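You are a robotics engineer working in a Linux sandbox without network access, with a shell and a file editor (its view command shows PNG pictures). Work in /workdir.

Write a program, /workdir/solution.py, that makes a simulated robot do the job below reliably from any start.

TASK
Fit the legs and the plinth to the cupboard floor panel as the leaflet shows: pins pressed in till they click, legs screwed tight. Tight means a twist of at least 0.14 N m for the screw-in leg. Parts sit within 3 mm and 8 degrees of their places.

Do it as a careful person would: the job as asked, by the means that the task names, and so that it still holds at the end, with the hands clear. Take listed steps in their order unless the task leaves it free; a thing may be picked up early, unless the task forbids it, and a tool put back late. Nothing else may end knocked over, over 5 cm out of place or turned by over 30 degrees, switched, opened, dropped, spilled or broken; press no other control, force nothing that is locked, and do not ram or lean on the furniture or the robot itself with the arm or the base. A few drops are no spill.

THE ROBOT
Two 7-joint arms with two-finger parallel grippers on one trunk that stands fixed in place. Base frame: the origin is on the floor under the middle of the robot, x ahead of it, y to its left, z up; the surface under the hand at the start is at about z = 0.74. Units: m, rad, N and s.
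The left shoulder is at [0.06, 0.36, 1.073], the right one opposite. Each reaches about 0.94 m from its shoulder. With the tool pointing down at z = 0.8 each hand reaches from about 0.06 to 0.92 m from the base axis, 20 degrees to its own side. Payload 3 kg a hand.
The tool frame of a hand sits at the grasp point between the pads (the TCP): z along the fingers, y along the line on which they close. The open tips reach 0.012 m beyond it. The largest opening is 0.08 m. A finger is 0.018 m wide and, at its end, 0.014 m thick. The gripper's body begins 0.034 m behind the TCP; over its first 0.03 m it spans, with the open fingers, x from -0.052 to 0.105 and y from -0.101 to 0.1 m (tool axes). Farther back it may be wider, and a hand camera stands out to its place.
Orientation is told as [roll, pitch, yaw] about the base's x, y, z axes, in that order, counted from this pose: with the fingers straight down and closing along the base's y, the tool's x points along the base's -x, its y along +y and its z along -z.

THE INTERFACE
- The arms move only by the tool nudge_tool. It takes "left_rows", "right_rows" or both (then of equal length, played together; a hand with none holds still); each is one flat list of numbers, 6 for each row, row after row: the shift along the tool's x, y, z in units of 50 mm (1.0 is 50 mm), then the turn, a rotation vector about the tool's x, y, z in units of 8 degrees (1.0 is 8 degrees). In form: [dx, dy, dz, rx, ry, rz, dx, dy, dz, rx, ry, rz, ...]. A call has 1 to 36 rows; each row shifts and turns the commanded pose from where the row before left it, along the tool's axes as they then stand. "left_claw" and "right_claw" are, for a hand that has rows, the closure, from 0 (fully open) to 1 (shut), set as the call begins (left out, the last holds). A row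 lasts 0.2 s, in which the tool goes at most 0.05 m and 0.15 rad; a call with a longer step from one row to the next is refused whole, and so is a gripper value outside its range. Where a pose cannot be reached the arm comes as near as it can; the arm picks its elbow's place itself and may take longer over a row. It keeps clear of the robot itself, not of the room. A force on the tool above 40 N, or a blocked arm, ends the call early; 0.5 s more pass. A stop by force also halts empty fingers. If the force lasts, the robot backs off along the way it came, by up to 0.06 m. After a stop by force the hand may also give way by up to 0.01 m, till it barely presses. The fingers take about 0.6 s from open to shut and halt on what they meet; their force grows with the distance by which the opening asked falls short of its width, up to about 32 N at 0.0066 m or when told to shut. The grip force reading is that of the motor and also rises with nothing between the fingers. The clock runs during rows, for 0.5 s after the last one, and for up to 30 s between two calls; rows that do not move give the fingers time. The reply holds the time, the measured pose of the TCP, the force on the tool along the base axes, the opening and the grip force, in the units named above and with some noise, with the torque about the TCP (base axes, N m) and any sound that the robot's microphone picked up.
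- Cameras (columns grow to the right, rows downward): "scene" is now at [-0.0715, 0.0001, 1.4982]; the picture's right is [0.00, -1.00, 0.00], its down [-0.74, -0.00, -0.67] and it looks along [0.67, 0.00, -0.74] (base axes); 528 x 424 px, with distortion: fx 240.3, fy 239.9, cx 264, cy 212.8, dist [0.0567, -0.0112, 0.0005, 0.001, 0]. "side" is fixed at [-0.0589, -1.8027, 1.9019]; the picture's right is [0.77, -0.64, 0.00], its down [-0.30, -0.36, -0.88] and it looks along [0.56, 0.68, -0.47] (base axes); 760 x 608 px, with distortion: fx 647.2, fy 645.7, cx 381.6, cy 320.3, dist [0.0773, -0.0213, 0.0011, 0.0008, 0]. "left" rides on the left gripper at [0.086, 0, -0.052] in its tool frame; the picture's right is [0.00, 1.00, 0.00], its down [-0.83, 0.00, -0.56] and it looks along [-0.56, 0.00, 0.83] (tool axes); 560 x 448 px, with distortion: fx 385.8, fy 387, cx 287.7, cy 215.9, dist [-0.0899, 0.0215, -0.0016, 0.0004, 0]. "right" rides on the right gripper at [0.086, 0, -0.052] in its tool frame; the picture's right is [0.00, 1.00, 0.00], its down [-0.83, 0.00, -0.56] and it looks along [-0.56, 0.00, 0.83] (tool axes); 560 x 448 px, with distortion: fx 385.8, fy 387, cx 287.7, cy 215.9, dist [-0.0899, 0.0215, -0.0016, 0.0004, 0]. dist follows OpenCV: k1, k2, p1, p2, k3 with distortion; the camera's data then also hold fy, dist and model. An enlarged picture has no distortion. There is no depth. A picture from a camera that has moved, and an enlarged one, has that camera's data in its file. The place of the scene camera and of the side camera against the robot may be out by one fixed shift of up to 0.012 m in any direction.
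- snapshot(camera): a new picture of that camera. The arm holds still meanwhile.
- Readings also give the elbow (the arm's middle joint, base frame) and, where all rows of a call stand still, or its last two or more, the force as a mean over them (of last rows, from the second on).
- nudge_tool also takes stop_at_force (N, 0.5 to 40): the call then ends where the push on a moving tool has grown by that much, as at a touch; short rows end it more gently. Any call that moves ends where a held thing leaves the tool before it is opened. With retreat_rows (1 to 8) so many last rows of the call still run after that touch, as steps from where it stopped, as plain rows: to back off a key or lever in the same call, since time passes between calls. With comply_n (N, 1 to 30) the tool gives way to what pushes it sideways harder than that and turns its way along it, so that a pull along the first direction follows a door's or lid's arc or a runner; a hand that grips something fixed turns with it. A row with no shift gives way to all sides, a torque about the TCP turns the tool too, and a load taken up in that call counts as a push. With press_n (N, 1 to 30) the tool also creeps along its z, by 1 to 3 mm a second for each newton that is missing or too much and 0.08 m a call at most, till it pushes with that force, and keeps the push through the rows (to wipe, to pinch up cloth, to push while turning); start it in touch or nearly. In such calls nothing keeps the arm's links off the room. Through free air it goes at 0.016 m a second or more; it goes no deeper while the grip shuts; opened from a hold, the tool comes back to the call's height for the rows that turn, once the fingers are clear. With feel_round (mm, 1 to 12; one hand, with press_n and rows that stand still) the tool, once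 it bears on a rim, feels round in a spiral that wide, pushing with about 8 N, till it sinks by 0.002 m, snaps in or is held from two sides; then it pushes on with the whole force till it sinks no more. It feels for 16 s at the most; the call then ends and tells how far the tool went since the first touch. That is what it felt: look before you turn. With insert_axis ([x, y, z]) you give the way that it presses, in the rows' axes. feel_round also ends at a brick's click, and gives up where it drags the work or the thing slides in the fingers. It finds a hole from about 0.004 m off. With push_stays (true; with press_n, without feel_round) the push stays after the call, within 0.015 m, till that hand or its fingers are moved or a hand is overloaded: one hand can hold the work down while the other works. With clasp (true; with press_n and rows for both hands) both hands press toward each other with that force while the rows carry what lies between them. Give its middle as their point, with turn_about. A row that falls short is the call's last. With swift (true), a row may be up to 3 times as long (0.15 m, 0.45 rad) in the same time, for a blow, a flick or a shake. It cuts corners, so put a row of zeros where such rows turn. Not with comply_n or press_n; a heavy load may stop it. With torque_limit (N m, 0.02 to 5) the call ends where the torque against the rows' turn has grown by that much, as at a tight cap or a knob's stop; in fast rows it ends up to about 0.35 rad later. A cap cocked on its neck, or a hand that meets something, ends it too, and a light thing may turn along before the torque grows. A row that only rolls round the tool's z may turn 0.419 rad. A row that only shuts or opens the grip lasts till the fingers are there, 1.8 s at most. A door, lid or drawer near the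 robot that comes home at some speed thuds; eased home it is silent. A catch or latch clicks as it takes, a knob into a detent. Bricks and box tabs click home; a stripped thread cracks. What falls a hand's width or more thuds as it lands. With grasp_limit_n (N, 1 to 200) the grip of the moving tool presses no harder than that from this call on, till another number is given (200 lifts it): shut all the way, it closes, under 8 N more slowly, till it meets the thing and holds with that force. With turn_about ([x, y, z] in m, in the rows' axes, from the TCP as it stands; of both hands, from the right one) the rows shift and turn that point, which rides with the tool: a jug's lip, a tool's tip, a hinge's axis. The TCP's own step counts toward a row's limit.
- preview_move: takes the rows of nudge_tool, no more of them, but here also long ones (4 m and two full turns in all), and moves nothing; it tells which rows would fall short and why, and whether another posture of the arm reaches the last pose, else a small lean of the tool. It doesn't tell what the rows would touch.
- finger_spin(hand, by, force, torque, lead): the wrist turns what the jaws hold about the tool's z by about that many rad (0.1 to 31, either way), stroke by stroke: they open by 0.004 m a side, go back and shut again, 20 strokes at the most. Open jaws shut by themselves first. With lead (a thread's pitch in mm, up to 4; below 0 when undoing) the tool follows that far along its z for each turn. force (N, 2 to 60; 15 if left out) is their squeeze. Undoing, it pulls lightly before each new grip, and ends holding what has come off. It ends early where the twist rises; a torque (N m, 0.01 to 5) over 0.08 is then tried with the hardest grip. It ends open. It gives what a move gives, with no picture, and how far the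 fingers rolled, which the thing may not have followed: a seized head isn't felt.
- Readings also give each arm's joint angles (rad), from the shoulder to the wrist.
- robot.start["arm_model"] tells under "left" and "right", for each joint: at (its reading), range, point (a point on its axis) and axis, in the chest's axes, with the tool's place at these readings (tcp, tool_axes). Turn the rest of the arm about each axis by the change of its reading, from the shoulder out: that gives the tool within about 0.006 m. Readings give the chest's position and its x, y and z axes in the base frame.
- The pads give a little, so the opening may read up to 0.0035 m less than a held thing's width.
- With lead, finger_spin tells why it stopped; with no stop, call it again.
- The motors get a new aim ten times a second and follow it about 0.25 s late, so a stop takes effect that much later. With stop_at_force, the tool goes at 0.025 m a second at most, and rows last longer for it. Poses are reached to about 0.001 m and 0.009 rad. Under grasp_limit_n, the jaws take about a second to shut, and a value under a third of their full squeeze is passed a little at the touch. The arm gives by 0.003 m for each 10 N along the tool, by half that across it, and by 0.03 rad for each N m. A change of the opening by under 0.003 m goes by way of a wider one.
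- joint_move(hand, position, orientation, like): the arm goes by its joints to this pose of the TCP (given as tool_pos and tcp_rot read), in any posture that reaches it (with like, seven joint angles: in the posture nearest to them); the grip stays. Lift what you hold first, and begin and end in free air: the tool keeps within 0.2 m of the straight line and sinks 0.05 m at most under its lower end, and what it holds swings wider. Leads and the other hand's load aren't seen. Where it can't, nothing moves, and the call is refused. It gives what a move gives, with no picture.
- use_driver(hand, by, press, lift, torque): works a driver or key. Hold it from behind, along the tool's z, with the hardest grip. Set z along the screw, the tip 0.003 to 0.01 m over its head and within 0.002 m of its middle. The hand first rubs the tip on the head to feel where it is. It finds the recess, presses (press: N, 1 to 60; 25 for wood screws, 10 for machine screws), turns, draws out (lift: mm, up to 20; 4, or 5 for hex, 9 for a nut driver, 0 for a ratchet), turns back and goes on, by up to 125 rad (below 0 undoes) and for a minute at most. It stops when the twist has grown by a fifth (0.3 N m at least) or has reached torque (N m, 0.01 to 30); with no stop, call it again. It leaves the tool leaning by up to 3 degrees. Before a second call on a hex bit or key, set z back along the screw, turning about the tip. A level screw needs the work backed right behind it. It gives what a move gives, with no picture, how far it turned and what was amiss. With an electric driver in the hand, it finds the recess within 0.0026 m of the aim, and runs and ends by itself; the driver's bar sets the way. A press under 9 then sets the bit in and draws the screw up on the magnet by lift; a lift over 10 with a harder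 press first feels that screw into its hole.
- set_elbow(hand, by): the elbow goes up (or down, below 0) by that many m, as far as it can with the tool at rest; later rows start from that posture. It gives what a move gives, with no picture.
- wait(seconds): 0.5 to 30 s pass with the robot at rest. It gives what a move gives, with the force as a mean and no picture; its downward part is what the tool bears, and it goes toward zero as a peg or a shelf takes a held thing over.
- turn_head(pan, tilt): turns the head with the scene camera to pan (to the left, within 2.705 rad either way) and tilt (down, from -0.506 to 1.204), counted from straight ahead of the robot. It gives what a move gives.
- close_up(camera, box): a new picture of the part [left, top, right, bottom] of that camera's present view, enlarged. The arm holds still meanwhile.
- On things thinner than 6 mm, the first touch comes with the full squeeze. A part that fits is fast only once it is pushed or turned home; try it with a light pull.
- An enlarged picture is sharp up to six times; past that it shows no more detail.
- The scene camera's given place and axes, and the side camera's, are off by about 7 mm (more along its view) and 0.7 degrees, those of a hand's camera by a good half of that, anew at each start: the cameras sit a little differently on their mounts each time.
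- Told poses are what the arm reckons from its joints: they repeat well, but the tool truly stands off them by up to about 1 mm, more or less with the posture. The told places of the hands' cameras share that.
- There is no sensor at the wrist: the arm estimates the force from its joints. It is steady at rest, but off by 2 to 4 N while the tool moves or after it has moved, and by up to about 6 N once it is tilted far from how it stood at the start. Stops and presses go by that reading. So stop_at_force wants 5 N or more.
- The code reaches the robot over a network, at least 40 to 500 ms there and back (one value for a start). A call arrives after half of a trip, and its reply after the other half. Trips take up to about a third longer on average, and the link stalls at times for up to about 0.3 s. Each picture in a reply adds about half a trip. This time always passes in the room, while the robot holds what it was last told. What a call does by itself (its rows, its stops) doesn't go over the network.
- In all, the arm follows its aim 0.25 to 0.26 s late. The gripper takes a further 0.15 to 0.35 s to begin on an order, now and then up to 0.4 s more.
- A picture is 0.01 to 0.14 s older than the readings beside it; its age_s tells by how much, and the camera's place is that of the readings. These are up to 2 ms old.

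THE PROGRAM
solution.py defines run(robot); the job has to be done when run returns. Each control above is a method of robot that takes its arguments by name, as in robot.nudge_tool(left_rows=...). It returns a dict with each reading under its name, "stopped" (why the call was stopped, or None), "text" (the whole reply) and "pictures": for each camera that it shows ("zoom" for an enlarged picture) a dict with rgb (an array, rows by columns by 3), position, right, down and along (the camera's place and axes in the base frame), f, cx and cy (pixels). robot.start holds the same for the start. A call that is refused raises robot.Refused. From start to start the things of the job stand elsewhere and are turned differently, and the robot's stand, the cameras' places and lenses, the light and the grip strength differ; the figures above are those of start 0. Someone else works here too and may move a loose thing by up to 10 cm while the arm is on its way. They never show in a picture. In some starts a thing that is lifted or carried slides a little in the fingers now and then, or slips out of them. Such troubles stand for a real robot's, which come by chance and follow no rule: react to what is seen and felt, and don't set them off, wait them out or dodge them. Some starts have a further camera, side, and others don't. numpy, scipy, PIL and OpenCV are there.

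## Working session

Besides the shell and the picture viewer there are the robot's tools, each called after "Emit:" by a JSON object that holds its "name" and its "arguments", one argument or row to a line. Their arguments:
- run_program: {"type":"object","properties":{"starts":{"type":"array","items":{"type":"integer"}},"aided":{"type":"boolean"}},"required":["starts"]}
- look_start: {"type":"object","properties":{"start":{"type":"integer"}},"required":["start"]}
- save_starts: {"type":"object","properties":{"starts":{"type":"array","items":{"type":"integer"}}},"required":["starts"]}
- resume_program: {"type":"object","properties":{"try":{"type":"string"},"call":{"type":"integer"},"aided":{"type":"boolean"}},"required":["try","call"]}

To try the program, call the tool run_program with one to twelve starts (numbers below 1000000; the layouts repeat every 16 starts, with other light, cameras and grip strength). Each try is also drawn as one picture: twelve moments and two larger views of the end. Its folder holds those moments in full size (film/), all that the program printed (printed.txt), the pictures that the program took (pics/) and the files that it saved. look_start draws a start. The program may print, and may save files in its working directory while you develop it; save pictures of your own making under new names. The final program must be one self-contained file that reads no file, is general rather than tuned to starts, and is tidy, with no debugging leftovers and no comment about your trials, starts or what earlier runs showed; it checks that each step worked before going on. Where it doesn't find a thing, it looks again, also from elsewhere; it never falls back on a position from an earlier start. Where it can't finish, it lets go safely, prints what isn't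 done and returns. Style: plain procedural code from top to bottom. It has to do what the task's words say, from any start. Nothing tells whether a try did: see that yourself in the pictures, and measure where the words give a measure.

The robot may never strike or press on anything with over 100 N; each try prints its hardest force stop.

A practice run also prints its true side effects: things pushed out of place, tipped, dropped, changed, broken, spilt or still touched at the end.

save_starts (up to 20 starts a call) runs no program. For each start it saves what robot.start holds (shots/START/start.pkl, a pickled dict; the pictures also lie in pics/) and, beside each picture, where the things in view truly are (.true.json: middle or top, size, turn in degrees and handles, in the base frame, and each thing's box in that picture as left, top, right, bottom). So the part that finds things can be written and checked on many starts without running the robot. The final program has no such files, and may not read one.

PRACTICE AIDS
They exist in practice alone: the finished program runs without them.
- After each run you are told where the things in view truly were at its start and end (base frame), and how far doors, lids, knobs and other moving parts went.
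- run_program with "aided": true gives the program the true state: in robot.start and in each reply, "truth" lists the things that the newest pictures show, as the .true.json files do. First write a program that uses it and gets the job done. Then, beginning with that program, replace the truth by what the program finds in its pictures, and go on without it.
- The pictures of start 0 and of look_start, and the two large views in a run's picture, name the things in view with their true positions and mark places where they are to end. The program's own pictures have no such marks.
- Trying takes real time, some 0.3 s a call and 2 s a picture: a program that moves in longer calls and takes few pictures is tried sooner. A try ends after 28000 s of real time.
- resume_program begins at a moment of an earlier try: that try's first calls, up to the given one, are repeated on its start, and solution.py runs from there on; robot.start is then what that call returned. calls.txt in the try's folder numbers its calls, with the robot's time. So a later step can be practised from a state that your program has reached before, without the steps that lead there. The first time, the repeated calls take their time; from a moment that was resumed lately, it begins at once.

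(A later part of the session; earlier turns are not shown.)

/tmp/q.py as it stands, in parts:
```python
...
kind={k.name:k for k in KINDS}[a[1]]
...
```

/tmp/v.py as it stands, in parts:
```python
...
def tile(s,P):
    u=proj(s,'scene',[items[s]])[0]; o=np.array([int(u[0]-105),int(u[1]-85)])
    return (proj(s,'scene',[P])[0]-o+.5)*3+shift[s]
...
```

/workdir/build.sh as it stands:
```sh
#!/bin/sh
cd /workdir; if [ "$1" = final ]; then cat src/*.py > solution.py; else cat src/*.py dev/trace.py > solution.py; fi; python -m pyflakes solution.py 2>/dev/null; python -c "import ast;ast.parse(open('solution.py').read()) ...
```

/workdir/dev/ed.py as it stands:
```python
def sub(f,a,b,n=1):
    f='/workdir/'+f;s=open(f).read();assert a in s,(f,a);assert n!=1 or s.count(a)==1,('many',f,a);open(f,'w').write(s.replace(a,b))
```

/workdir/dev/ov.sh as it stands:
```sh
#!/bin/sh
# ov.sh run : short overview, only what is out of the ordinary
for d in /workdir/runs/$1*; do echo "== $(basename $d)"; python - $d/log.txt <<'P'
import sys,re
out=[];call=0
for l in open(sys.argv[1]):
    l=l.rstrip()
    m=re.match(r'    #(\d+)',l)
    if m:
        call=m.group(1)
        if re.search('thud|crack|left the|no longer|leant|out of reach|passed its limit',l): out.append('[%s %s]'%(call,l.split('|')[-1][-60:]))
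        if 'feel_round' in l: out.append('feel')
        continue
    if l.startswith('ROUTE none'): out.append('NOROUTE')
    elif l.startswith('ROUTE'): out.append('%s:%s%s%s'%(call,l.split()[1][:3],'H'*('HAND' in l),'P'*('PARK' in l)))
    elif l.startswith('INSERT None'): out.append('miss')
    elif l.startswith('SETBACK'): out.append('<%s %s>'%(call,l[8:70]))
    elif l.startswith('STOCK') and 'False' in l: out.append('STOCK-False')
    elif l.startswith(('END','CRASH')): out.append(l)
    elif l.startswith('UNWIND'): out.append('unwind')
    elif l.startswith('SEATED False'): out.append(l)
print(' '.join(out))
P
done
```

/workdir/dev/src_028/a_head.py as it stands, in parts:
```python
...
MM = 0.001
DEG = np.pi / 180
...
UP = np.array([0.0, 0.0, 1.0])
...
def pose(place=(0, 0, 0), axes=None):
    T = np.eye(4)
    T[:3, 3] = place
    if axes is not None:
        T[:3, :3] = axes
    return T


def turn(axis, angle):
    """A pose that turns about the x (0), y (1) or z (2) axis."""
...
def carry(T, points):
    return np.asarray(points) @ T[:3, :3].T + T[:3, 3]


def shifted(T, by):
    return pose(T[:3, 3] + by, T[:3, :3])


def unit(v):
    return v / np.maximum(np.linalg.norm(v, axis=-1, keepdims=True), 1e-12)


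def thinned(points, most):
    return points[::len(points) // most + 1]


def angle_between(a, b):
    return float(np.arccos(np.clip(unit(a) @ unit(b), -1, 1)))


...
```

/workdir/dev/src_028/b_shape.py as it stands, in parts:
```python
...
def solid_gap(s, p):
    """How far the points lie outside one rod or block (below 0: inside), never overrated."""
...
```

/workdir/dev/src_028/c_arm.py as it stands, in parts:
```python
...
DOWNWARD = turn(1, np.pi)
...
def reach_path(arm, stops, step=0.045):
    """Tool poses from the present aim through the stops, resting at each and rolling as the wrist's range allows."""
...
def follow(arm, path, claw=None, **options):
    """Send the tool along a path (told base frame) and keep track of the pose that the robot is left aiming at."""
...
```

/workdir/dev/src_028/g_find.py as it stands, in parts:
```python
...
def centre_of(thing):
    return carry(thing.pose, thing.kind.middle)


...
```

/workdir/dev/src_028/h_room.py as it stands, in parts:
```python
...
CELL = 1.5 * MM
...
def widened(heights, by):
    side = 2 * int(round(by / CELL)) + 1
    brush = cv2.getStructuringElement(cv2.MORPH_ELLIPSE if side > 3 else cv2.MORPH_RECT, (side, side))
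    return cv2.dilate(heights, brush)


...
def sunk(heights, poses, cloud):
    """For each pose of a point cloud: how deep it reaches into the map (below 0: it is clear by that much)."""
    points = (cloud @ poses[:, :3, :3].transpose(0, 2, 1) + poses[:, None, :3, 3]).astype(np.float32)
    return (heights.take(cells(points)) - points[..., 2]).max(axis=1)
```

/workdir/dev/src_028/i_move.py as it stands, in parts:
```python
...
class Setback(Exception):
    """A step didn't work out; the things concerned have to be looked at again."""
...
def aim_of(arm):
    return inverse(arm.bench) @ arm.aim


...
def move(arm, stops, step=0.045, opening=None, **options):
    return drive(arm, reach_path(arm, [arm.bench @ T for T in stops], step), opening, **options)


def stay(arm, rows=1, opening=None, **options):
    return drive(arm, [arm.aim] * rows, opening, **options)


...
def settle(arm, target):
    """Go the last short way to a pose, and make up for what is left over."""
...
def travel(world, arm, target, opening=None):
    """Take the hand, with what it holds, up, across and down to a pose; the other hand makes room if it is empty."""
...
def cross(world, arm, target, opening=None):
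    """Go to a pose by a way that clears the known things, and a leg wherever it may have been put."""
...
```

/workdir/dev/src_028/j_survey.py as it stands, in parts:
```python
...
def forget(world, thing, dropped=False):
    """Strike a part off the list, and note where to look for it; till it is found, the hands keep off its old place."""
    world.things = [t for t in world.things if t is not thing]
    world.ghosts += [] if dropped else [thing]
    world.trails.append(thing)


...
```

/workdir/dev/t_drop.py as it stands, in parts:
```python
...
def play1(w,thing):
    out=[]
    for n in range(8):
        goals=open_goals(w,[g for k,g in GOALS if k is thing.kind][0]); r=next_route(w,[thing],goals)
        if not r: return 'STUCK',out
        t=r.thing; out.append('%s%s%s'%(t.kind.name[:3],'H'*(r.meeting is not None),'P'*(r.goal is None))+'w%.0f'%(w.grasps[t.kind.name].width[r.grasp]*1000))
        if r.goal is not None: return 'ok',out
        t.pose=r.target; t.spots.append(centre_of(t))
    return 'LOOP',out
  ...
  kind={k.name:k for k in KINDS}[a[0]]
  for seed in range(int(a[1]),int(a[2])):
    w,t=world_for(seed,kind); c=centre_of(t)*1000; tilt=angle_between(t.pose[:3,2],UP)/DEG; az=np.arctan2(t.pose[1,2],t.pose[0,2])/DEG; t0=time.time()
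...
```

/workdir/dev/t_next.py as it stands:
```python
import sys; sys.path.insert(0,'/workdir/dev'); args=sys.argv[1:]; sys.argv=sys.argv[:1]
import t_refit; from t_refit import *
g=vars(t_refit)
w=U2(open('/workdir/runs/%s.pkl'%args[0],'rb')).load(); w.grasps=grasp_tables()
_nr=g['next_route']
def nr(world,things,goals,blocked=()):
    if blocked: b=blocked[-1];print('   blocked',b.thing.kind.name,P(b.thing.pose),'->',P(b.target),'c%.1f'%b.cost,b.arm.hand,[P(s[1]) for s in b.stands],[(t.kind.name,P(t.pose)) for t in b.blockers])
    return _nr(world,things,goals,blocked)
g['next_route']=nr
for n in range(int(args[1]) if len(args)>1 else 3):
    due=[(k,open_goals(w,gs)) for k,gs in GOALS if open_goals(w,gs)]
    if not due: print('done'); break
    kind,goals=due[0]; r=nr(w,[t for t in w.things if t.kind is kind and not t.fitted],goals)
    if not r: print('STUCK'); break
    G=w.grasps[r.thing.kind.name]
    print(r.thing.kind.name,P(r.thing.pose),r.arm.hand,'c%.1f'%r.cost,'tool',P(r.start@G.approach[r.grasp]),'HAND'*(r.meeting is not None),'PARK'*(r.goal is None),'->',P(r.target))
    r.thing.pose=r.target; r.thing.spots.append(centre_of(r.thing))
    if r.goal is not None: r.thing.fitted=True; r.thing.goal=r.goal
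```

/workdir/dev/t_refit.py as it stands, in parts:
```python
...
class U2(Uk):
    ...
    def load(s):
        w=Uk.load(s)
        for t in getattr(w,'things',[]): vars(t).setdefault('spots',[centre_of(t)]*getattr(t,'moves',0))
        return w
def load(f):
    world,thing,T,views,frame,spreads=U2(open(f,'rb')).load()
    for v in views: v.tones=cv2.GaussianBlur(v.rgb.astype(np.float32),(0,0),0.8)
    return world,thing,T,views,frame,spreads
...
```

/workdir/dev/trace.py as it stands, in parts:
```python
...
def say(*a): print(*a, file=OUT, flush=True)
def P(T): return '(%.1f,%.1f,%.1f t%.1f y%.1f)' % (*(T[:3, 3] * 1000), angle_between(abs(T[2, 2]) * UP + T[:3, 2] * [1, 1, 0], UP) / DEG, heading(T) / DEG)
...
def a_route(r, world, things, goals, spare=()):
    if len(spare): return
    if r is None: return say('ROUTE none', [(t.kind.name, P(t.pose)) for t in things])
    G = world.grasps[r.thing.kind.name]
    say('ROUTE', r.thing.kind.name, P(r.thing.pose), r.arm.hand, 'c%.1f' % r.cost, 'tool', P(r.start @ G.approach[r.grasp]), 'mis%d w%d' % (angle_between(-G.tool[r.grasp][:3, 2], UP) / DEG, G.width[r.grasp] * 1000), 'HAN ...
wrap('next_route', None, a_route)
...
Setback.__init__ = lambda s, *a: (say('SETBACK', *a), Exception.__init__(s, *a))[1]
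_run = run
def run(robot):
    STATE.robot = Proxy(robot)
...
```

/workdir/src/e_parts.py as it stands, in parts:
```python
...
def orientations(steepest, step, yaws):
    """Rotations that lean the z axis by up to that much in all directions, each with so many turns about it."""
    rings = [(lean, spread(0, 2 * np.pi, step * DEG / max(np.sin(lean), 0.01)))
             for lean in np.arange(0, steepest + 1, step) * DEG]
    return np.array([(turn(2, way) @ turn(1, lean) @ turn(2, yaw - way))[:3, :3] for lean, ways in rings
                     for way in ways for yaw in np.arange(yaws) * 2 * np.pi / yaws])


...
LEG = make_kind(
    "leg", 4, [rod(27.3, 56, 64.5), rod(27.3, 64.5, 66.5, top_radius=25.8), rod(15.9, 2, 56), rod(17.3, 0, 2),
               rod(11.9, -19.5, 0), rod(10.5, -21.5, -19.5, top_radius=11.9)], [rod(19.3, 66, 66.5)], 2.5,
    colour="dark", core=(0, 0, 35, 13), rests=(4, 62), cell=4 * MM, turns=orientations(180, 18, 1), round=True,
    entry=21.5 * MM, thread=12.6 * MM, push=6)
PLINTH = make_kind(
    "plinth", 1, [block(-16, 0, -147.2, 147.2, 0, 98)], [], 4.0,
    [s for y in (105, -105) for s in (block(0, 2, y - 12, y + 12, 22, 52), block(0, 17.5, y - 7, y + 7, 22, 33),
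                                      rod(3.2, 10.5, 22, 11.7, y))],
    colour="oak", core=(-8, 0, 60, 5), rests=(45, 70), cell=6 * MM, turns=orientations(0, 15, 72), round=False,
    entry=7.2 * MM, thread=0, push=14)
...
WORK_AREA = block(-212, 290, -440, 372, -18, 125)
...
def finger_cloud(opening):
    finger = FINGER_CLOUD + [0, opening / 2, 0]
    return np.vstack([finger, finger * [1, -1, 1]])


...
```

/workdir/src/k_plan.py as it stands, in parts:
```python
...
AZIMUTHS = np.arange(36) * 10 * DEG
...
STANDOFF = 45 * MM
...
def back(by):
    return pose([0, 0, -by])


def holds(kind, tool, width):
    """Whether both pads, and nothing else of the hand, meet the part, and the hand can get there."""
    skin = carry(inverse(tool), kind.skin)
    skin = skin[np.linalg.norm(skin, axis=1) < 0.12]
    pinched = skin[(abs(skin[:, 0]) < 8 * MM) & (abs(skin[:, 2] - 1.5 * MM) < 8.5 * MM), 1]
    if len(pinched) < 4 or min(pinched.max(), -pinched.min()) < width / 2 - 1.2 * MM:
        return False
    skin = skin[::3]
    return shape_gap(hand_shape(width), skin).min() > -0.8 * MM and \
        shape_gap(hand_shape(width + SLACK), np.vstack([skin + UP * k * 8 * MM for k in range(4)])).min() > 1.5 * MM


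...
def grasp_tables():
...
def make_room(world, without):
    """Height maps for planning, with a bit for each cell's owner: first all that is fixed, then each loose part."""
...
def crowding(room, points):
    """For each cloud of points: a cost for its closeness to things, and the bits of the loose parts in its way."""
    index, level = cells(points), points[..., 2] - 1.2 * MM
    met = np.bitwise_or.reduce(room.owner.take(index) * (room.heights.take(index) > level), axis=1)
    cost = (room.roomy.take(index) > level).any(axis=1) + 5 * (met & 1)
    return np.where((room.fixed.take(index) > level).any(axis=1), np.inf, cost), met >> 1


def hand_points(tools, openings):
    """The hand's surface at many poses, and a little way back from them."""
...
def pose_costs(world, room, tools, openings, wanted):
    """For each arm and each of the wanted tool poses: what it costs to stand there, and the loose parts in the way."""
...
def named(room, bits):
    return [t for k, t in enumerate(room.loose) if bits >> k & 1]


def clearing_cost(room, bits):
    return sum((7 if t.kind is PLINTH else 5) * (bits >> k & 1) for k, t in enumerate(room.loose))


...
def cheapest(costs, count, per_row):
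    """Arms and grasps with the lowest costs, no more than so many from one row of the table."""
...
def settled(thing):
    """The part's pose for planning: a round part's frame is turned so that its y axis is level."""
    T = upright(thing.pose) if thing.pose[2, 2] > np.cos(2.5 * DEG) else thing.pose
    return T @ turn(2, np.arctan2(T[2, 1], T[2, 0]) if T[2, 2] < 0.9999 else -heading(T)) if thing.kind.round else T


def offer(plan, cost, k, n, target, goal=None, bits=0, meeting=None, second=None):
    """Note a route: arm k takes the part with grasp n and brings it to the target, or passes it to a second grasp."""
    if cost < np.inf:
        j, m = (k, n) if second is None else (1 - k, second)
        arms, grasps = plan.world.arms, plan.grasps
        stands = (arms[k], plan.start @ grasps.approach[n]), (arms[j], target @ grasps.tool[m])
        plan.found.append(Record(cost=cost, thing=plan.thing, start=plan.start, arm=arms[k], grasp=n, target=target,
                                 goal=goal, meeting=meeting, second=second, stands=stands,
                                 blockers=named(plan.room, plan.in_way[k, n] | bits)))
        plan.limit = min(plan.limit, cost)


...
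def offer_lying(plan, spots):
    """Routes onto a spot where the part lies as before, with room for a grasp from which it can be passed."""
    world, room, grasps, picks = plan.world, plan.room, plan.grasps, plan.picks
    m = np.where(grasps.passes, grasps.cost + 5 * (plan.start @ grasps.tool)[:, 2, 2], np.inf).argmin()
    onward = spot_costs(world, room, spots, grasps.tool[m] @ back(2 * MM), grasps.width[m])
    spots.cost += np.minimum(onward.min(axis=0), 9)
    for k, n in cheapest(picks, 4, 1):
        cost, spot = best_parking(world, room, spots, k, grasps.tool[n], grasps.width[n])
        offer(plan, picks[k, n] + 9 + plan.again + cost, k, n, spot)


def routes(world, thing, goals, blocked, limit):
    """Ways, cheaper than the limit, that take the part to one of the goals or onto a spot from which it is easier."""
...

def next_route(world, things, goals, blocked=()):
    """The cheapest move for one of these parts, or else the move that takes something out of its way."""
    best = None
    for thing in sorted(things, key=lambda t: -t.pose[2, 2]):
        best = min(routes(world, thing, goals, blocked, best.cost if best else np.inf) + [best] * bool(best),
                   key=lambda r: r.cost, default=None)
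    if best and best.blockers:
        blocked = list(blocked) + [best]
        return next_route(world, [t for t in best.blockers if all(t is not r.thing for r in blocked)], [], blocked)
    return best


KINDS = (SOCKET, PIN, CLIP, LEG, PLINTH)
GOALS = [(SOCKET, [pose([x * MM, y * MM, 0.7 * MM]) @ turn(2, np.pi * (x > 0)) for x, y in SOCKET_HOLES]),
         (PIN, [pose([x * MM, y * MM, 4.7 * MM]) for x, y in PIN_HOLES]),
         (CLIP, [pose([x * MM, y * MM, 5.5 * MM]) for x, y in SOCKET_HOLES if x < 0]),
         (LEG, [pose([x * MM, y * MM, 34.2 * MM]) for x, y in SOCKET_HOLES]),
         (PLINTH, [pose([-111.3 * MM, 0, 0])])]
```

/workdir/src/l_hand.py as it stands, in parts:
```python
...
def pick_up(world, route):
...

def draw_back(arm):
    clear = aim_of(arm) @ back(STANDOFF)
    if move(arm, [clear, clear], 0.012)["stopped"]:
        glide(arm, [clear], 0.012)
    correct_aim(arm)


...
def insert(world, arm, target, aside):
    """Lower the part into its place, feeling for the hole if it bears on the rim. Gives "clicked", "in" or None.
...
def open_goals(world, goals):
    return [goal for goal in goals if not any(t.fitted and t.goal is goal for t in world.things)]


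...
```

```bash
cd /workdir; python - <<'E'
import cv2,numpy as np
d='/workdir/runs/029_start64/pics/'
ims=[cv2.resize(cv2.imread(d+n+'_zoom.png'),(500,400)) for n in ('037','041','034','029')]
s=cv2.imread(d+'000_side.png')[200:420,250:525]; sc=cv2.imread(d+'000_scene.png')[80:260,200:425]
ims+= [cv2.resize(x,(500,400),interpolation=cv2.INTER_CUBIC) for x in (s,sc)]
cv2.imwrite('/workdir/v/far.png',np.vstack([np.hstack(ims[:3]),np.hstack(ims[3:6])]))
E
cat src/i_move.py
```

```text
# ---------------------------------------------------------------- moving about and looking (bench frame)

class Setback(Exception):
    """A step didn't work out; the things concerned have to be looked at again."""


def tool_of(arm):
    return inverse(arm.bench) @ arm.tool


def aim_of(arm):
    return inverse(arm.bench) @ arm.aim


def slipped(arm):
    return arm.held and arm.opening < arm.width - 4 * MM


def drive(arm, path, opening, **options):
    reply = follow(arm, path, None if opening is None else 1 - opening / 0.08, **options)
    if slipped(arm):
        raise Setback("a %s has slipped out of the %s hand" % (arm.held.kind.name, arm.hand))
    return reply


def move(arm, stops, step=0.045, opening=None, **options):
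    return drive(arm, reach_path(arm, [arm.bench @ T for T in stops], step), opening, **options)


def stay(arm, rows=1, opening=None, **options):
    return drive(arm, [arm.aim] * rows, opening, **options)


def correct_aim(arm):
    """At rest and without a load, the tool shows how far the reckoned aim has drifted."""
    distance, angle = pose_gap(arm.aim, arm.tool)
    share = 1 if distance > 1.5 * MM or angle > 0.015 else 0.4
    arm.aim = arm.aim @ step_pose(share * pose_step(inverse(arm.aim) @ arm.tool))


def glide(arm, stops, step=0.045, opening=None, **options):
    """A move through free air that ends at rest."""
    reply = move(arm, list(stops) + [stops[-1]], step, opening, **options)
    correct_aim(arm)
    if reply["stopped"]:
        raise Setback("the %s hand was stopped on its way: %s" % (arm.hand, reply["stopped"]))


def settle(arm, target):
    """Go the last short way to a pose, and make up for what is left over."""
    for _ in range(4):
        glide(arm, [target], 0.02)
        distance, angle = pose_gap(tool_of(arm), target)
        if distance < 0.6 * MM and angle < 0.009:
            break


def forearms(arm, joints):
    """For many sets of joint angles: points on the underside of the forearm."""
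    _, places, axes = forward(arm, joints)
    inward = -np.sign(arm.points[0, 1] * arm.axes[5, 1]) * axes[:, 5]
    centres = places[:, None, 4] + FOREARM @ np.stack([unit(places[:, 3] - places[:, 4]), inward], axis=1)
    return (carry(inverse(arm.bench), centres)[:, :, None] + BALL).reshape(len(joints), -1, 3).astype(np.float32)


def postures(arm, tools):
    """For many tool poses: how easy they are for the arm, and where its forearm is."""
    joints, ease = solve_joints(arm, arm.bench @ tools)
    return ease, forearms(arm, joints)


def ease_of(arm, tools, heights):
    """How easy these poses are for the arm; below 0 they are too hard, or the forearm would touch something."""
    ease, forearm = postures(arm, tools)
    return np.where((heights.take(cells(forearm)) > forearm[..., 2]).any(axis=1), -1, ease)


def obstacles(world, arm, margin):
    """The heights that this hand has to clear: the parts, and the other hand if it holds one."""
    hands = [Record(kind=Record(skin=hand_cloud(a.opening)), pose=tool_of(a))
             for a in world.arms if a is not arm and a.held]
    heights = heights_with(world, [t for t in world.things if t is not arm.held] + world.ghosts + hands)
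    return np.maximum(widened(np.where(world.ground > 20 * MM, np.float32(0), heights), margin), world.ground - margin)


def way_across(arm, target, heights, cloud):
    """The lowest clear way to a place over the target: straight, or else turning the hand over the panel."""
    here, ways = aim_of(arm), []
    for level in min(here[2, 3], target[2, 3]) + np.arange(0, 0.32, 0.025):
        ends = [shifted(T, UP * max(level - T[2, 3], 0)) for T in (here, target)]
        inward = [pose(np.r_[np.clip(T[:2, 3], [-0.3, -0.3], [0.09, 0.24]), T[2, 3]], T[:3, :3]) for T in ends]
        for between in ([], inward, [swung(T, UP, -UP) for T in inward]):
            stops = [ends[0], *between, ends[1]]
            path = reach_path(Record(**{**vars(arm), "aim": arm.bench @ ends[0]}), arm.bench @ np.array(stops), 0.02)
            path = inverse(arm.bench) @ np.array(path)
            fault = max(sunk(heights, path, cloud).max() + 12 * MM, 0)
            ease = [-1] if fault else ease_of(arm, path, heights)
            if min(ease) > np.clip(min(ease[0], ease[-1]), -0.1, 0.1) - 0.08:
                return stops
            ways.append((fault - 10 * MM * min(ease), stops))
    return min(ways, key=lambda way: way[0])[1]


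def wound_up(arm):
    """Whether the arm has drifted out of its usual posture, with the elbow swung out or a joint flipped over."""
    usual = solve_joints(arm, arm.tool[None])[0][0]
    elbows = forward(arm, np.array([usual, arm.joints]))[1][:, 3]
    flipped = abs(usual - arm.joints)[[0, 4]].max() > 1.5
    return flipped or np.linalg.norm(elbows[0] - elbows[1]) > (0.2 if arm.held else 0.1)


def unwind(arm):
    """Bring the arm back into its usual posture, high over the bench."""
    glide(arm, [shifted(aim_of(arm), (0.34 - aim_of(arm)[2, 3]) * UP)])
    place = [0.58, 0.25 if arm.hand == "left" else -0.25, 1.12]
    usual = solve_joints(arm, (pose(place) @ DOWNWARD)[None])[0][0].tolist()
    try:
        take_readings(arm, arm.robot.joint_move(hand=arm.hand, position=place, orientation=[0, 0, 0], like=usual))
    except arm.robot.Refused:
        take_readings(arm, arm.robot.set_elbow(hand=arm.hand, by=0.3))
    arm.aim = arm.tool


def travel(world, arm, target, opening=None):
    """Take the hand, with what it holds, up, across and down to a pose; the other hand makes room if it is empty."""
    for other in world.arms:
        if other is not arm and not other.resting and not other.held:
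            rest(world, other)
    arm.resting = False
    cross(world, arm, target, opening)


def cross(world, arm, target, opening=None):
    """Go to a pose by a way that clears the known things, and a leg wherever it may have been put."""
    heights = np.maximum(obstacles(world, arm, 12 * MM), np.float32(65 * MM))
    cloud = hand_cloud(max(arm.opening, opening or 0))
    if arm.held:
        cloud = np.vstack([cloud, carry(arm.grip, arm.held.kind.skin[::5])])
    correct_aim(arm)
    for attempt in range(3):
        if attempt == 2 or wound_up(arm):
            unwind(arm)
        glide(arm, way_across(arm, target, heights, cloud) + [target], opening=opening)
        distance, angle = pose_gap(tool_of(arm), target)
        if distance < 4 * MM and angle < 0.04:
            return
    raise Setback("the %s hand doesn't reach its aim" % arm.hand)


def rest(world, arm):
    """Put the hand away, high at its own side."""
    cross(world, arm, inverse(arm.bench) @ pose([0.35, 0.42 if arm.hand == "left" else -0.42, 1.05]) @ DOWNWARD)
    arm.resting = True


def picture(arm, place=None, size=None):
    """A picture from the hand's camera without distortion: the whole view, or a part of that size round a place."""
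    rows, columns = arm.picture["rgb"].shape[:2]
    box = np.array([0, 0, columns, rows], float)
    if place is not None:
        q = carry(inverse(tool_of(arm) @ arm.lens @ arm.mount), place)
        half = box[2:] / 2 * np.clip(arm.picture["f"] * size / max(q[2], 0.03) / rows, 1 / 6, 1)
        middle = arm.picture["f"] * q[:2] / max(q[2], 0.03) + [arm.picture["cx"], arm.picture["cy"]]
        middle = np.clip(middle, half, box[2:] - half)
        box = np.r_[middle - half, middle + half]
    zoom = arm.robot.close_up(camera=arm.hand, box=[float(b) for b in box])["pictures"]["zoom"]
    note_tool(arm, told_camera(zoom) @ inverse(arm.lens))
    return make_view(arm, zoom)


def look(world, arms, place, distance, yaw, lean):
    """A whole view of a place, from as near to that side (yaw) and that lean from the vertical as an arm can."""
    ways = [(abs(dy) + 2 * abs(dl), turn(2, yaw + dy) @ turn(1, 34 * DEG - lean - dl) @ DOWNWARD)
            for dy in np.arange(-12, 12) * 15 * DEG for dl in np.arange(-1, 4) * 9 * DEG]
    choices = []
    for arm in arms:
        tools = np.array([shifted(T, place - carry(T @ arm.lens, distance * UP)) for _, T in ways])
        heights = widened(obstacles(world, arm, 12 * MM), 10 * MM)
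        sight = carry(arm.lens, np.linspace(0, 0.55 * distance, 12)[:, None] * UP)
        clear = sunk(heights, tools, np.vstack([hand_cloud(0.08), sight])) < -20 * MM
        good = clear & (ease_of(arm, tools, heights) > 0.12)
        choices += [(ways[i][0] + 0.5 * arm.resting, arm, tools[i]) for i in np.flatnonzero(good)]
    if not choices:
        return []
    _, arm, tool = min(choices, key=lambda c: c[0])
    travel(world, arm, tool, opening=0.08)
    return [picture(arm)]
```

View /workdir/v/far.png

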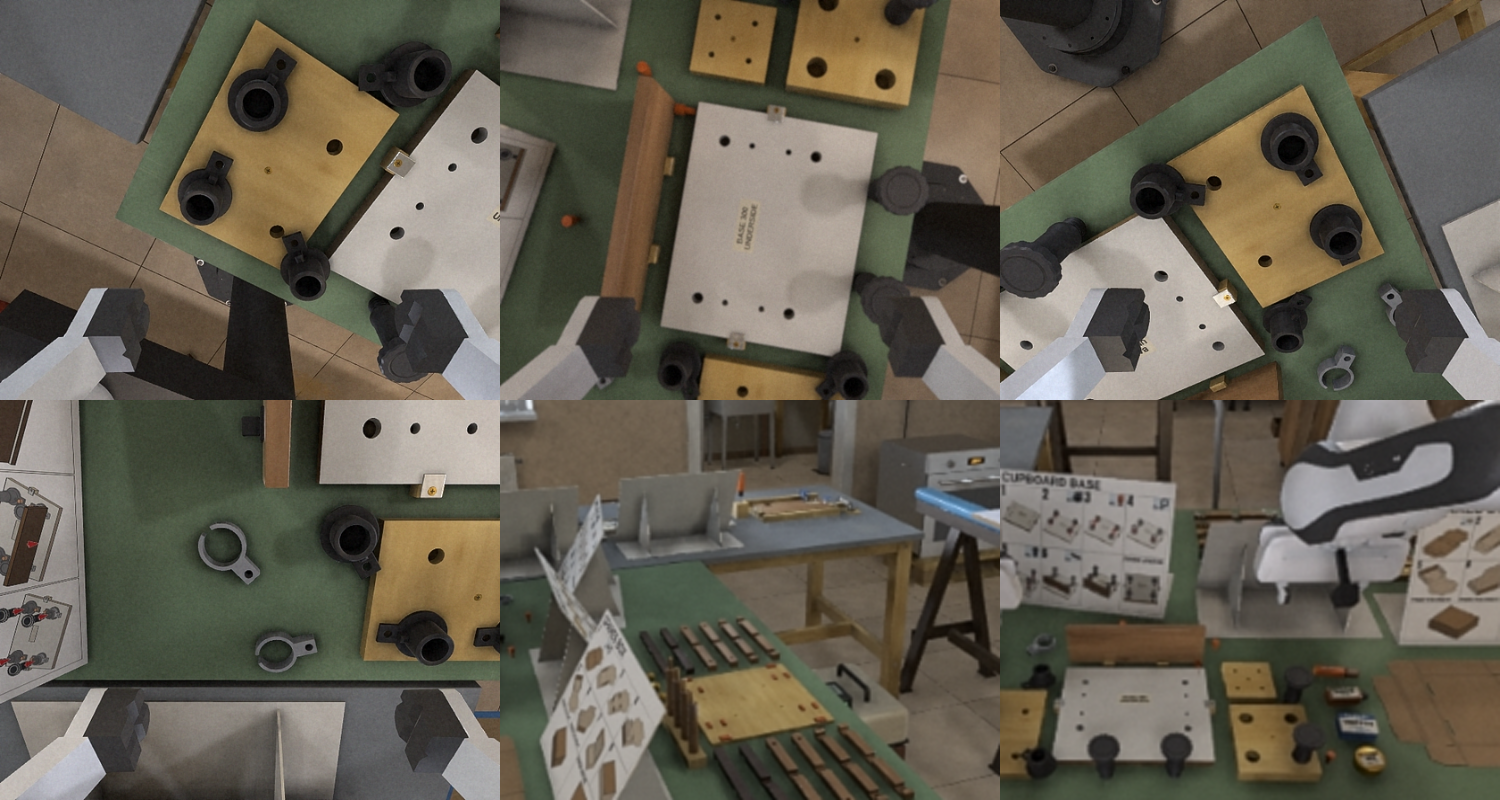

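```bash
cd /workdir; for f in runs/02[3-9]*/log.txt; do awk -v f=$(basename $(dirname $f)) '/left the tool/{l=$0} /^FORGET/{g=$0; if(l!=""){p=1}} /^STOCK/{if(p){match(l,/\([^)]*\)/); print f, substr(g,8), "=>", substr($0,7,60); p=0; l=""}}' $f; done | cut -c1-150; cd dev; export OMP_NUM_THREADS=1 OPENBLAS_NUM_THREADS=1; timeout 100 python t_next.py ../dev/w/drop_leg17 3 | cut -c1-250
```

```text
023_start29 socket (-15.9,150.5,95.2 t0.1 y11.5) => True so(110.2,213.7,10.0 t72.5 y25.8)0.75
024_start17 clip (-39.9,118.1,94.2 t0.8 y-6.9) => False cl(21.1,208.5,-1.4 t0.4 y83.2)0.90
026_start35 leg (103.8,-320.3,66.7 t0.6 y-0.8) => True le(108.2,-309.2,3.4 t0.5 y-75.5)0.68
026_start37 socket (62.3,105.4,43.0 t0.1 y-179.7) => True so(70.9,94.8,12.6 t26.9 y165.0)0.82
027_start42 clip (145.4,213.8,-17.4 t0.0 y-177.0) => True cl(196.8,233.2,-17.8 t1.0 y-177.0)0.95
027_start42 leg (-42.3,-217.6,72.0 t0.2 y2.8) => True le(10.1,-214.7,10.2 t73.2 y-15.2)0.65
027_start47 leg (-41.8,-304.4,41.9 t0.5 y-0.2) => True le(-41.3,-305.0,9.2 t0.3 y-25.8)0.78
027_start47 leg (-61.2,-107.5,115.4 t0.5 y9.8) => True le(119.2,-236.9,16.2 t88.3 y11.5)0.76
028_start57 clip (87.5,217.7,95.7 t0.4 y130.5) => True cl(92.1,248.7,-17.5 t0.4 y152.6)0.96
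029_start56 leg (-131.3,-305.3,72.1 t0.6 y1.9) => True le(-126.3,-307.6,25.1 t78.8 y85.8)0.78
029_start64 leg (131.3,-338.0,120.8 t0.2 y-28.9) => True le(100.9,-255.5,63.0 t0.3 y171.3)0.78
029_start65 pin (204.4,17.5,59.7 t0.1 y-2.1) => True pi(179.9,9.9,-10.9 t89.3 y106.4)0.88
029_start68 leg (138.4,-341.0,68.1 t0.4 y2.2) => True le(139.2,-340.1,3.9 t0.3 y55.1)0.71
029_start71 plinth (198.9,-60.6,14.4 t0.4 y0.3) => True pl(199.2,-61.1,-17.5 t0.1 y0.3)0.84
leg (-5.1,256.8,15.0 t79.9 y-11.0) left c9.6 tool (-28.8,201.4,26.5 t10.1 y66.8)  PARK -> (80.0,300.0,-0.2 t79.9 y126.8)
leg (80.0,300.0,-0.2 t79.9 y126.8) left c13.4 tool (116.1,251.8,11.3 t10.1 y126.8)  PARK -> (80.0,300.0,-0.2 t79.9 y126.8)
leg (80.0,300.0,-0.2 t79.9 y126.8) left c17.4 tool (116.1,251.8,11.3 t10.1 y126.8)  PARK -> (80.0,300.0,-0.2 t79.9 y126.8)
```

```bash
cd /workdir/dev; export OMP_NUM_THREADS=1 OPENBLAS_NUM_THREADS=1; python /tmp/q.py ../dev/w/drop_leg17 leg | cut -c1-170 | grep -v w55; python - <<'E'
import sys; sys.path.insert(0,'/workdir/dev'); sys.argv=sys.argv[:1]
import t_refit; from t_refit import *
w=U2(open('/workdir/dev/w/drop_leg17.pkl','rb')).load(); w.grasps=grasp_tables()
print([(t.kind.name,P(t.pose)) for t in w.things if t.kind is LEG])
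t=w.things[-1]; goals=open_goals(w,GOALS[3][1]); r=next_route(w,[t],goals); t.pose=r.target
f=t_refit.meeting_pose
def g(*x): r=f(*x); print('meet',r is not None); return r
t_refit.meeting_pose=g
G=w.grasps['leg']; room=make_room(w,t); start=settled(t)
picks,inw=pose_costs(w,room,start@G.approach,G.opening,G.cost<np.inf)
print(np.where(G.passes,picks,np.inf).min(axis=1))
for r in routes(w,t,goals,(),np.inf): print(r.cost,r.meeting is not None,P(r.target))
E
```

```text
[('plinth', '(186.7,100.1,-18.0 t0.2 y179.1)'), ('leg', '(-5.1,256.8,15.0 t79.9 y-11.0)')] ghosts 0
[[ 0.1 -0.9 -0.4 -0. ]
 [ 0.2  0.4 -0.9  0.3]
 [ 1.   0.   0.2  0. ]
 [ 0.   0.   0.   1. ]]
34 (-1.9,0.0,21.5 t75.0 y0.0) [1.  0.  0.3] w32 cost 1.25 passes True picks [0.3 inf]
35 (-2.0,0.0,22.0 t90.0 y0.0) [1. 0. 0.] w32 cost 0.5 passes True picks [0.1 inf]
36 (-1.9,0.0,22.5 t75.0 y180.0) [ 1.   0.  -0.3] w32 cost 1.25 passes True picks [0.1 inf]
38 (2.0,0.0,22.0 t90.0 y180.0) [-1.  0. -0.] w32 cost 0.5 passes False picks [0.1 inf]
39 (1.9,0.0,21.5 t75.0 y0.0) [-1.   0.   0.3] w32 cost 1.25 passes False picks [0.3 inf]
goal (61.5,105.0,34.2 t0.0 y0.0) [ 0. inf]
4
[('leg', '(-61.5,-105.0,34.2 t0.0 y0.0)'), ('leg', '(-61.5,105.0,34.2 t0.0 y0.0)'), ('leg', '(61.5,-105.0,34.2 t0.0 y0.0)'), ('leg', '(-5.1,256.8,15.0 t79.9 y-11.0)')]
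[0.1 inf]
14.60312182661879 False (140.0,280.0,4.3 t0.0 y150.0)
13.490175150380042 False (100.0,280.0,4.3 t0.0 y30.0)
13.782283940891773 False (100.0,280.0,4.3 t0.0 y30.0)
13.89017515038004 False (100.0,280.0,4.3 t0.0 y150.0)
15.10312182661879 False (140.0,280.0,4.3 t0.0 y150.0)
9.416057246046028 False (80.0,300.0,-0.2 t79.9 y126.8)
9.916057246046028 False (80.0,300.0,-0.2 t79.9 y126.8)
9.88782703877945 False (100.0,280.0,-0.2 t79.9 y-173.2)
10.410324338691119 False (80.0,300.0,-0.2 t79.9 y126.8)
```

```bash
cd /workdir; cat > /tmp/e.py <<'E'
import sys; sys.path.insert(0,'/workdir/dev')
from ed import sub
sub('src/k_plan.py','''        offer(plan, picks[k, n] + 9 + plan.again + cost, k, n, spot)''',
'''        offer(plan, picks[k, n] + 9 + plan.again + 5 * len(plan.thing.spots) + cost, k, n, spot)''')
sub('src/k_plan.py','''goal=goal, meeting=meeting, second=second, stands=stands,''','''goal=goal, meeting=meeting, second=second, stands=stands, stroke=None,''')
sub('src/k_plan.py','''def next_route(world, things, goals, blocked=()):
    """The cheapest move for one of these parts, or else the move that takes something out of its way."""''',
'''def slides(world, room, thing):
    """Shifts by which the part can slide, each with a cost for how well it could be taken afterward; the best first."""
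    grasps, start, found = world.grasps[thing.kind.name], settled(thing), []
    skin, solid = thinned(thing.kind.skin, 300), -widened(-room.heights, 3 * CELL)
    for by in [length * turn(2, way)[:3, 0] for way in AZIMUTHS[::3] for length in (0.04, 0.08)]:
        depths = sunk(solid, np.array([shifted(start, share * by) for share in (0.25, 0.5, 0.75, 1)]), skin)
        end = shifted(start, by + depths[-1] * UP)
        if depths.max() < 3 * MM and solid_gap(WORK_AREA, carry(end, skin) * [1, 1, 0]).max() < 0:
            picks, in_way = pose_costs(world, room, end @ grasps.approach, grasps.opening, grasps.cost < np.inf)
            taking = (picks + grasps.cost + clearing_cost(room, in_way)).min()
            found.append((min(taking, 15) - 200 * depths[-1] + 20 * np.linalg.norm(np.r_[by, end[:2, 3]]), by))
    return [by for _, by in sorted(found, key=lambda slide: slide[0])]


def fingertips_behind(thing, way):
    """Poses of the shut hand, leaning and turned in all ways, with its tips low behind the part."""
    skin, tools = carry(thing.pose, thing.kind.skin), []
    for axes in orientations(45, 22.5, 12) @ DOWNWARD[:3, :3]:
        tips = finger_cloud(0) @ axes.T
        level = skin[:, 2].min() + 0.25 * np.ptp(skin[:, 2]) - tips[:, 2].min()
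        tips = tips[tips[:, 2] + level < skin[:, 2].max()]
        place = (centre_of(thing) - tips.mean(axis=0)) * [1, 1, 0] + level * UP
        place += way * ((skin @ way).min() - ((tips + place) @ way).max() - 6 * MM)
        tools += [pose(place + side * MM * np.cross(UP, way), axes) for side in (0, 6, -6)]
    return np.array(tools)


def sliding_route(world, thing):
    """For a part that no hand can take: a stroke of the fingertips that slides it to where there is more room."""
    room, whole = make_room(world, thing), make_room(world, None)
    for by in slides(world, room, thing):
        tools = fingertips_behind(thing, unit(by))
        costs = np.tile([0, 1, 1], (2, len(tools) // 3)).astype(float)
        for place, share in ((whole, 0), (room, 0.4), (room, 0.8), (room, 1.15)):
            cost, blockers = pose_costs(world, place, pose(share * by) @ tools, np.zeros(len(tools)),
                                        costs.min(axis=0) < np.inf)
            costs += np.where(blockers, np.inf, cost)
        for k, n in cheapest(costs, 1, 1):
            return Record(thing=thing, arm=world.arms[k], stroke=(tools[n], shifted(tools[n], 1.15 * by)),
                          target=shifted(thing.pose, by))


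def next_route(world, things, goals, blocked=()):
    """The cheapest move for one of these parts, or else the move that takes something out of its way."""''')
sub('src/k_plan.py','''        blocked = list(blocked) + [best]
        return next_route(world, [t for t in best.blockers if all(t is not r.thing for r in blocked)], [], blocked)
    return best
''','''        blocked = list(blocked) + [best]
        best = next_route(world, [t for t in best.blockers if all(t is not r.thing for r in blocked)], [], blocked)
    for thing in things:
        best = best or (sliding_route(world, thing) if thing.kind is not PLINTH else None)
    return best
''')
sub('src/l_hand.py','''def draw_back(arm):''','''def slide_free(world, route):
    """Slide a part out of a tight place; where it comes to rest has to be seen afresh."""
    arm, thing, (start, end) = route.arm, route.thing, route.stroke
    travel(world, arm, shifted(start @ back(STANDOFF), 0.07 * UP), 0)
    settle(arm, start @ back(STANDOFF))
    if not move(arm, [start], 0.008, stop_at_force=7)["stopped"]:
        move(arm, [end], 0.004, stop_at_force=9)
        move(arm, [shifted(aim_of(arm), 3 * MM * unit(start[:3, 3] - end[:3, 3]))])
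        thing.pose = route.target
    forget(world, thing)
    raise Setback("a %s lay where no hand could take it" % thing.kind.name)


def draw_back(arm):''')
sub('src/l_hand.py','''        return False
    pick_up(world, route)''','''        return False
    if route.stroke:
        slide_free(world, route)
    pick_up(world, route)''')
sub('dev/trace.py','''    G = world.grasps[r.thing.kind.name]
''','''    if r.stroke: return say('ROUTE slide', r.thing.kind.name, P(r.thing.pose), r.arm.hand, P(r.stroke[0]), '->', P(r.stroke[1]), 'cpu %.0f' % time.process_time())
    G = world.grasps[r.thing.kind.name]
''')
sub('dev/t_drop.py','''        t=r.thing; out''','''        if r.stroke:
            t=r.thing; by=r.target[:3,3]-t.pose[:3,3]; out.append('%s-slide(%d,%d)L%.0f'%(t.kind.name[:3],*(by[:2]*1000),angle_between(-r.stroke[0][:3,2],UP)/DEG))
            t.pose=shifted(r.target,UP*sunk(-widened(-make_room(w,t).heights,3*CELL),r.target[None],t.kind.skin)[0]); t.spots=[]; continue
        t=r.thing; out''')
sub('dev/t_drop.py','''for seed in range(int(a[1]),int(a[2])):''','''for seed in (range(int(a[1]),int(a[2])) if ',' not in a[1] else [int(x) for x in a[1].split(',') if x]):''')
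E
python /tmp/e.py; ./build.sh; cd dev; export OMP_NUM_THREADS=1 OPENBLAS_NUM_THREADS=1; (timeout 550 python t_drop.py leg 1,9,17,48,51,56; timeout 200 python t_drop.py socket 3,39,56) > w/d1.txt 2>&1 & timeout 560 python t_drop.py pin 3,18,24,28,30,32,38,40 > w/d2.txt 2>&1; wait; cat w/d1.txt w/d2.txt | cut -c1-250
```

```text
2254 solution.py
leg 1 STUCK t80 az57 at(199,-163,2) b(590,-21) leg-slide(0,40)L23 4s
leg 9 ok t80 az-166 at(-2,7,20) b(591,129) leg-slide(0,-40)L22 legPw55 legw55 7s
leg 17 ok t80 az-113 at(-13,236,18) b(591,129) legPw55 pliPw16 legPw55 legw55 14s
leg 48 STUCK t80 az-144 at(180,-156,2) b(592,29)  1s
leg 51 ok t80 az117 at(-5,23,20) b(591,129) leg-slide(40,0)L23 pliPw16 legPw32 legHw32 17s
leg 56 ok t80 az3 at(-86,-34,20) b(641,29) leg-slide(80,0)L45 legPw55 legw55 7s
socket 3 ok t108 az161 at(119,348,3) b(692,29) soc-slide(69,-40)L23 socPw38 socHw56 13s
socket 39 ok t108 az89 at(257,191,3) b(590,-19) soc-slide(-20,-34)L23 pliPw16 socPw38 socHw56 14s
socket 56 STUCK t108 az33 at(238,356,3) b(641,29)  2s
pin 3 STUCK t90 az-70 at(190,84,-11) b(692,29)  11s
pin 18 STUCK t90 az-41 at(252,16,-11) b(592,30)  10s
pin 24 STUCK t90 az-53 at(236,180,-11) b(591,129)  8s
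pin 28 STUCK t90 az-6 at(192,-117,-11) b(641,-20)  7s
pin 30 STUCK t90 az-17 at(240,-100,-11) b(640,-20)  8s
pin 32 ok t90 az36 at(-21,-363,-11) b(592,30) pin-slide(40,0)L0 legPw55 pinPw14 pinHw8 20s
pin 38 STUCK t90 az-110 at(139,-254,-11) b(640,-20)  9s
pin 40 STUCK t90 az66 at(50,204,-11) b(540,-69) pin-slide(0,-40)L22 15s
```

```bash
cd /workdir; cat > /tmp/e.py <<'E'
import sys; sys.path.insert(0,'/workdir/dev')
from ed import sub
s=open('src/k_plan.py').read()
a=s.index('def slides('); b=s.index('def fingertips_behind')
s=s[:a]+'''def slides(world, room, thing):
    """Shifts by which the part can slide: each with a cost, lower if it can be taken then, and the parts in the way."""
    grasps, start, found = world.grasps[thing.kind.name], settled(thing), []
    skin, solid = thinned(thing.kind.skin, 300), -widened(-room.fixed, 2 * CELL)
    for by in [length * turn(2, way)[:3, 0] for way in AZIMUTHS[::3] for length in (0.04, 0.08)]:
        path = np.array([shifted(start, share * by) for share in (0.25, 0.5, 0.75, 1)])
        depths = sunk(solid, path, skin)
        end = shifted(path[-1], depths[-1] * UP)
        if depths.max() < 3 * MM and solid_gap(WORK_AREA, carry(end, skin) * [1, 1, 0]).max() < 0:
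            picks, in_way = pose_costs(world, room, end @ grasps.approach, grasps.opening, grasps.cost < np.inf)
            taking = min((picks + grasps.cost + clearing_cost(room, in_way)).min(), 25)
            met = crowding(room, np.vstack([carry(T, skin) for T in path[1:]])[None])[1][0]
            found.append((taking - 200 * depths[-1] + 20 * np.linalg.norm(np.r_[by, end[:2, 3]]), by, met))
    return sorted(found, key=lambda slide: slide[0])


'''+s[b:]
a=s.index('def sliding_route('); b=s.index('KINDS = ')
s=s[:a]+'''def sliding_routes(world, thing):
    """For a part that no hand can take: strokes of the fingertips that slide it to where there is more room."""
    room, found = make_room(world, thing), []
    alone = make_room(Record(ground=world.ground, things=[thing], ghosts=[]), None)
    for cost, by, met in slides(world, room, thing) if thing.kind is not PLINTH else []:
        if cost > min([route.cost for route in found], default=np.inf):
            break
        tools = fingertips_behind(thing, unit(by))
        shut, blockers = np.zeros(len(tools)), met
        costs = np.where(crowding(alone, hand_points(tools, shut))[1], np.inf, cost + np.zeros((2, 1)))
        for share in (0, 0.4, 0.8, 1.15):
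            more, bits = pose_costs(world, room, pose(share * by) @ tools, shut, costs.min(axis=0) < np.inf)
            costs, blockers = costs + more / 2, blockers | bits
        costs += clearing_cost(room, blockers) + np.resize([0, 1, 1], len(tools))
        for k, n in cheapest(costs, 1, 1):
            stands = [(world.arms[k], shifted(tools[n], share * by)) for share in (0, 1.15)]
            found.append(Record(cost=costs[k, n], thing=thing, target=shifted(thing.pose, by), stands=stands,
                                sliding=True, blockers=named(room, blockers[k, n])))
    return found


def next_route(world, things, goals, blocked=()):
    """The cheapest move for one of these parts, or else the move that takes something out of its way."""
    found = []
    for thing in sorted(things, key=lambda t: -t.pose[2, 2]):
        found += routes(world, thing, goals, blocked, min([route.cost for route in found], default=np.inf))
    found = found or [route for thing in things for route in sliding_routes(world, thing)]
    best = min(found, key=lambda route: route.cost, default=None)
    if best and best.blockers:
        blocked = list(blocked) + [best]
        return next_route(world, [t for t in best.blockers if all(t is not r.thing for r in blocked)], [], blocked)
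    return best


'''+s[b:]
s=s.replace("stands=stands, stroke=None,","stands=stands, sliding=False,")
open('src/k_plan.py','w').write(s)
sub('src/l_hand.py',"    arm, thing, (start, end) = route.arm, route.thing, route.stroke\n","    thing, ((arm, start), (_, end)) = route.thing, route.stands\n")
sub('src/l_hand.py',"    if route.stroke:","    if route.sliding:")
sub('dev/trace.py',"if r.stroke: return say('ROUTE slide', r.thing.kind.name, P(r.thing.pose), r.arm.hand, P(r.stroke[0]), '->', P(r.stroke[1])","if r.sliding: return say('ROUTE slide', r.thing.kind.name, P(r.thing.pose), r.stands[0][0].hand, P(r.stands[0][1]), '->', P(r.stands[1][1])")
sub('dev/t_drop.py',"if r.stroke:","if r.sliding:")
sub('dev/t_drop.py',"r.stroke[0][:3,2]","r.stands[0][1][:3,2]")
E
python /tmp/e.py; ./build.sh; cd dev; export OMP_NUM_THREADS=1 OPENBLAS_NUM_THREADS=1; (timeout 350 python t_drop.py leg 1,9,48,51,56; timeout 200 python t_drop.py socket 3,39,56) > w/d1.txt 2>&1 & timeout 560 python t_drop.py pin 3,18,24,28,30,32,38,40 > w/d2.txt 2>&1; wait; cat w/d1.txt w/d2.txt | cut -c1-250
```

```text
2261 solution.py
leg 1 ok t80 az57 at(199,-163,2) b(590,-21) pliPw16 leg-slide(-20,-34)L23 legHw32 14s
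leg 9 ok t80 az-166 at(-2,7,20) b(591,129) leg-slide(0,-40)L22 legPw55 legw55 10s
leg 48 ok t80 az-144 at(180,-156,2) b(592,29) pliPw16 leg-slide(0,80)L0 legHw32 11s
leg 51 ok t80 az117 at(-5,23,20) b(591,129) leg-slide(40,0)L45 pliPw16 legPw32 legHw32 19s
leg 56 ok t80 az3 at(-86,-34,20) b(641,29) leg-slide(40,0)L0 legPw55 legw55 12s
socket 3 ok t108 az161 at(119,348,3) b(692,29) soc-slide(69,-40)L23 socPw38 socHw56 13s
socket 39 ok t108 az89 at(257,191,3) b(590,-19) soc-slide(-20,-34)L23 pliPw16 socPw38 socHw56 16s
socket 56 STUCK t108 az33 at(238,356,3) b(641,29)  3s
pin 3 STUCK t90 az-70 at(190,84,-11) b(692,29) pliPw16 pin-slide(0,-40)L22 56s
pin 18 ok t90 az-41 at(252,16,-11) b(592,30) pliPw16 pin-slide(-69,-40)L23 pinHw8 24s
pin 24 ok t90 az-53 at(236,180,-11) b(591,129) pliPw16 pin-slide(-40,-69)L23 pinHw8 26s
pin 28 ok t90 az-6 at(192,-117,-11) b(641,-20) legPw55 pliPw16 pin-slide(0,-39)L22 pinHw8 49s
pin 30 STUCK t90 az-17 at(240,-100,-11) b(640,-20) pliPw16 pin-slide(0,40)L23 35s
pin 32 ok t90 az36 at(-21,-363,-11) b(592,30) pin-slide(40,0)L0 legPw55 pinPw14 pinHw8 20s
pin 38 ok t90 az-110 at(139,-254,-11) b(640,-20) legPw55 pin-slide(0,-80)L0 pinPw8 pinHw8 27s
pin 40 ok t90 az66 at(50,204,-11) b(540,-69) cliPw47 cliPw47 pin-slide(40,69)L22 pinHw8 31s
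```

```bash
cd /workdir; python - <<'E'
s=open('dev/trace.py').read()
s=s.replace("_run = run\n",'''if os.path.exists('/workdir/dev/chaos'):
    RNG = np.random.default_rng(); STATE.drops = 0; _glide = glide; CH = eval(open('/workdir/dev/chaos').read())
    def glide(arm, stops, step=0.045, opening=None, **options):
        if arm.held and len(stops) > 2 and STATE.drops < CH['n'] and RNG.random() < CH[arm.held.kind.name]:
            path = reach_path(arm, [arm.bench @ T for T in stops], step); k = int(RNG.integers(1, len(path))); STATE.drops += 1
            follow(arm, path[:k]); say('CHAOS', arm.held.kind.name, P(arm.held.pose))
            follow(arm, (path[k:] + [path[-1]] * 3)[:3], claw=1 - (arm.width + 0.006) / 0.08); stay(arm, 1, 0)
        return _glide(arm, stops, step, opening, **options)
_run = run
''')
open('dev/trace.py','w').write(s)
s=open('dev/ov.sh').read()
s=s.replace("    elif l.startswith('ROUTE'):","    elif l.startswith('ROUTE slide'): out.append('%s:SLIDE'%call)\n    elif l.startswith('CHAOS'): out.append('DROP')\n    elif l.startswith('ROUTE'):")
s=s.replace("    elif l.startswith('SETBACK'): out","    elif l.startswith('SETBACK') and 'slipped' in l: pass\n    elif l.startswith('SETBACK'): out")
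s=s.replace("        if 'feel_round' in l: out.append('feel')\n","").replace("    elif l.startswith('UNWIND'): out.append('unwind')\n","").replace("thud|crack|left the|","crack|")
open('dev/ov.sh','w').write(s)
E
echo "dict(n=9,socket=0.22,pin=0.22,clip=0.4,leg=0.3,plinth=0)" > dev/chaos; ./build.sh
```

```text
2269 solution.py
```

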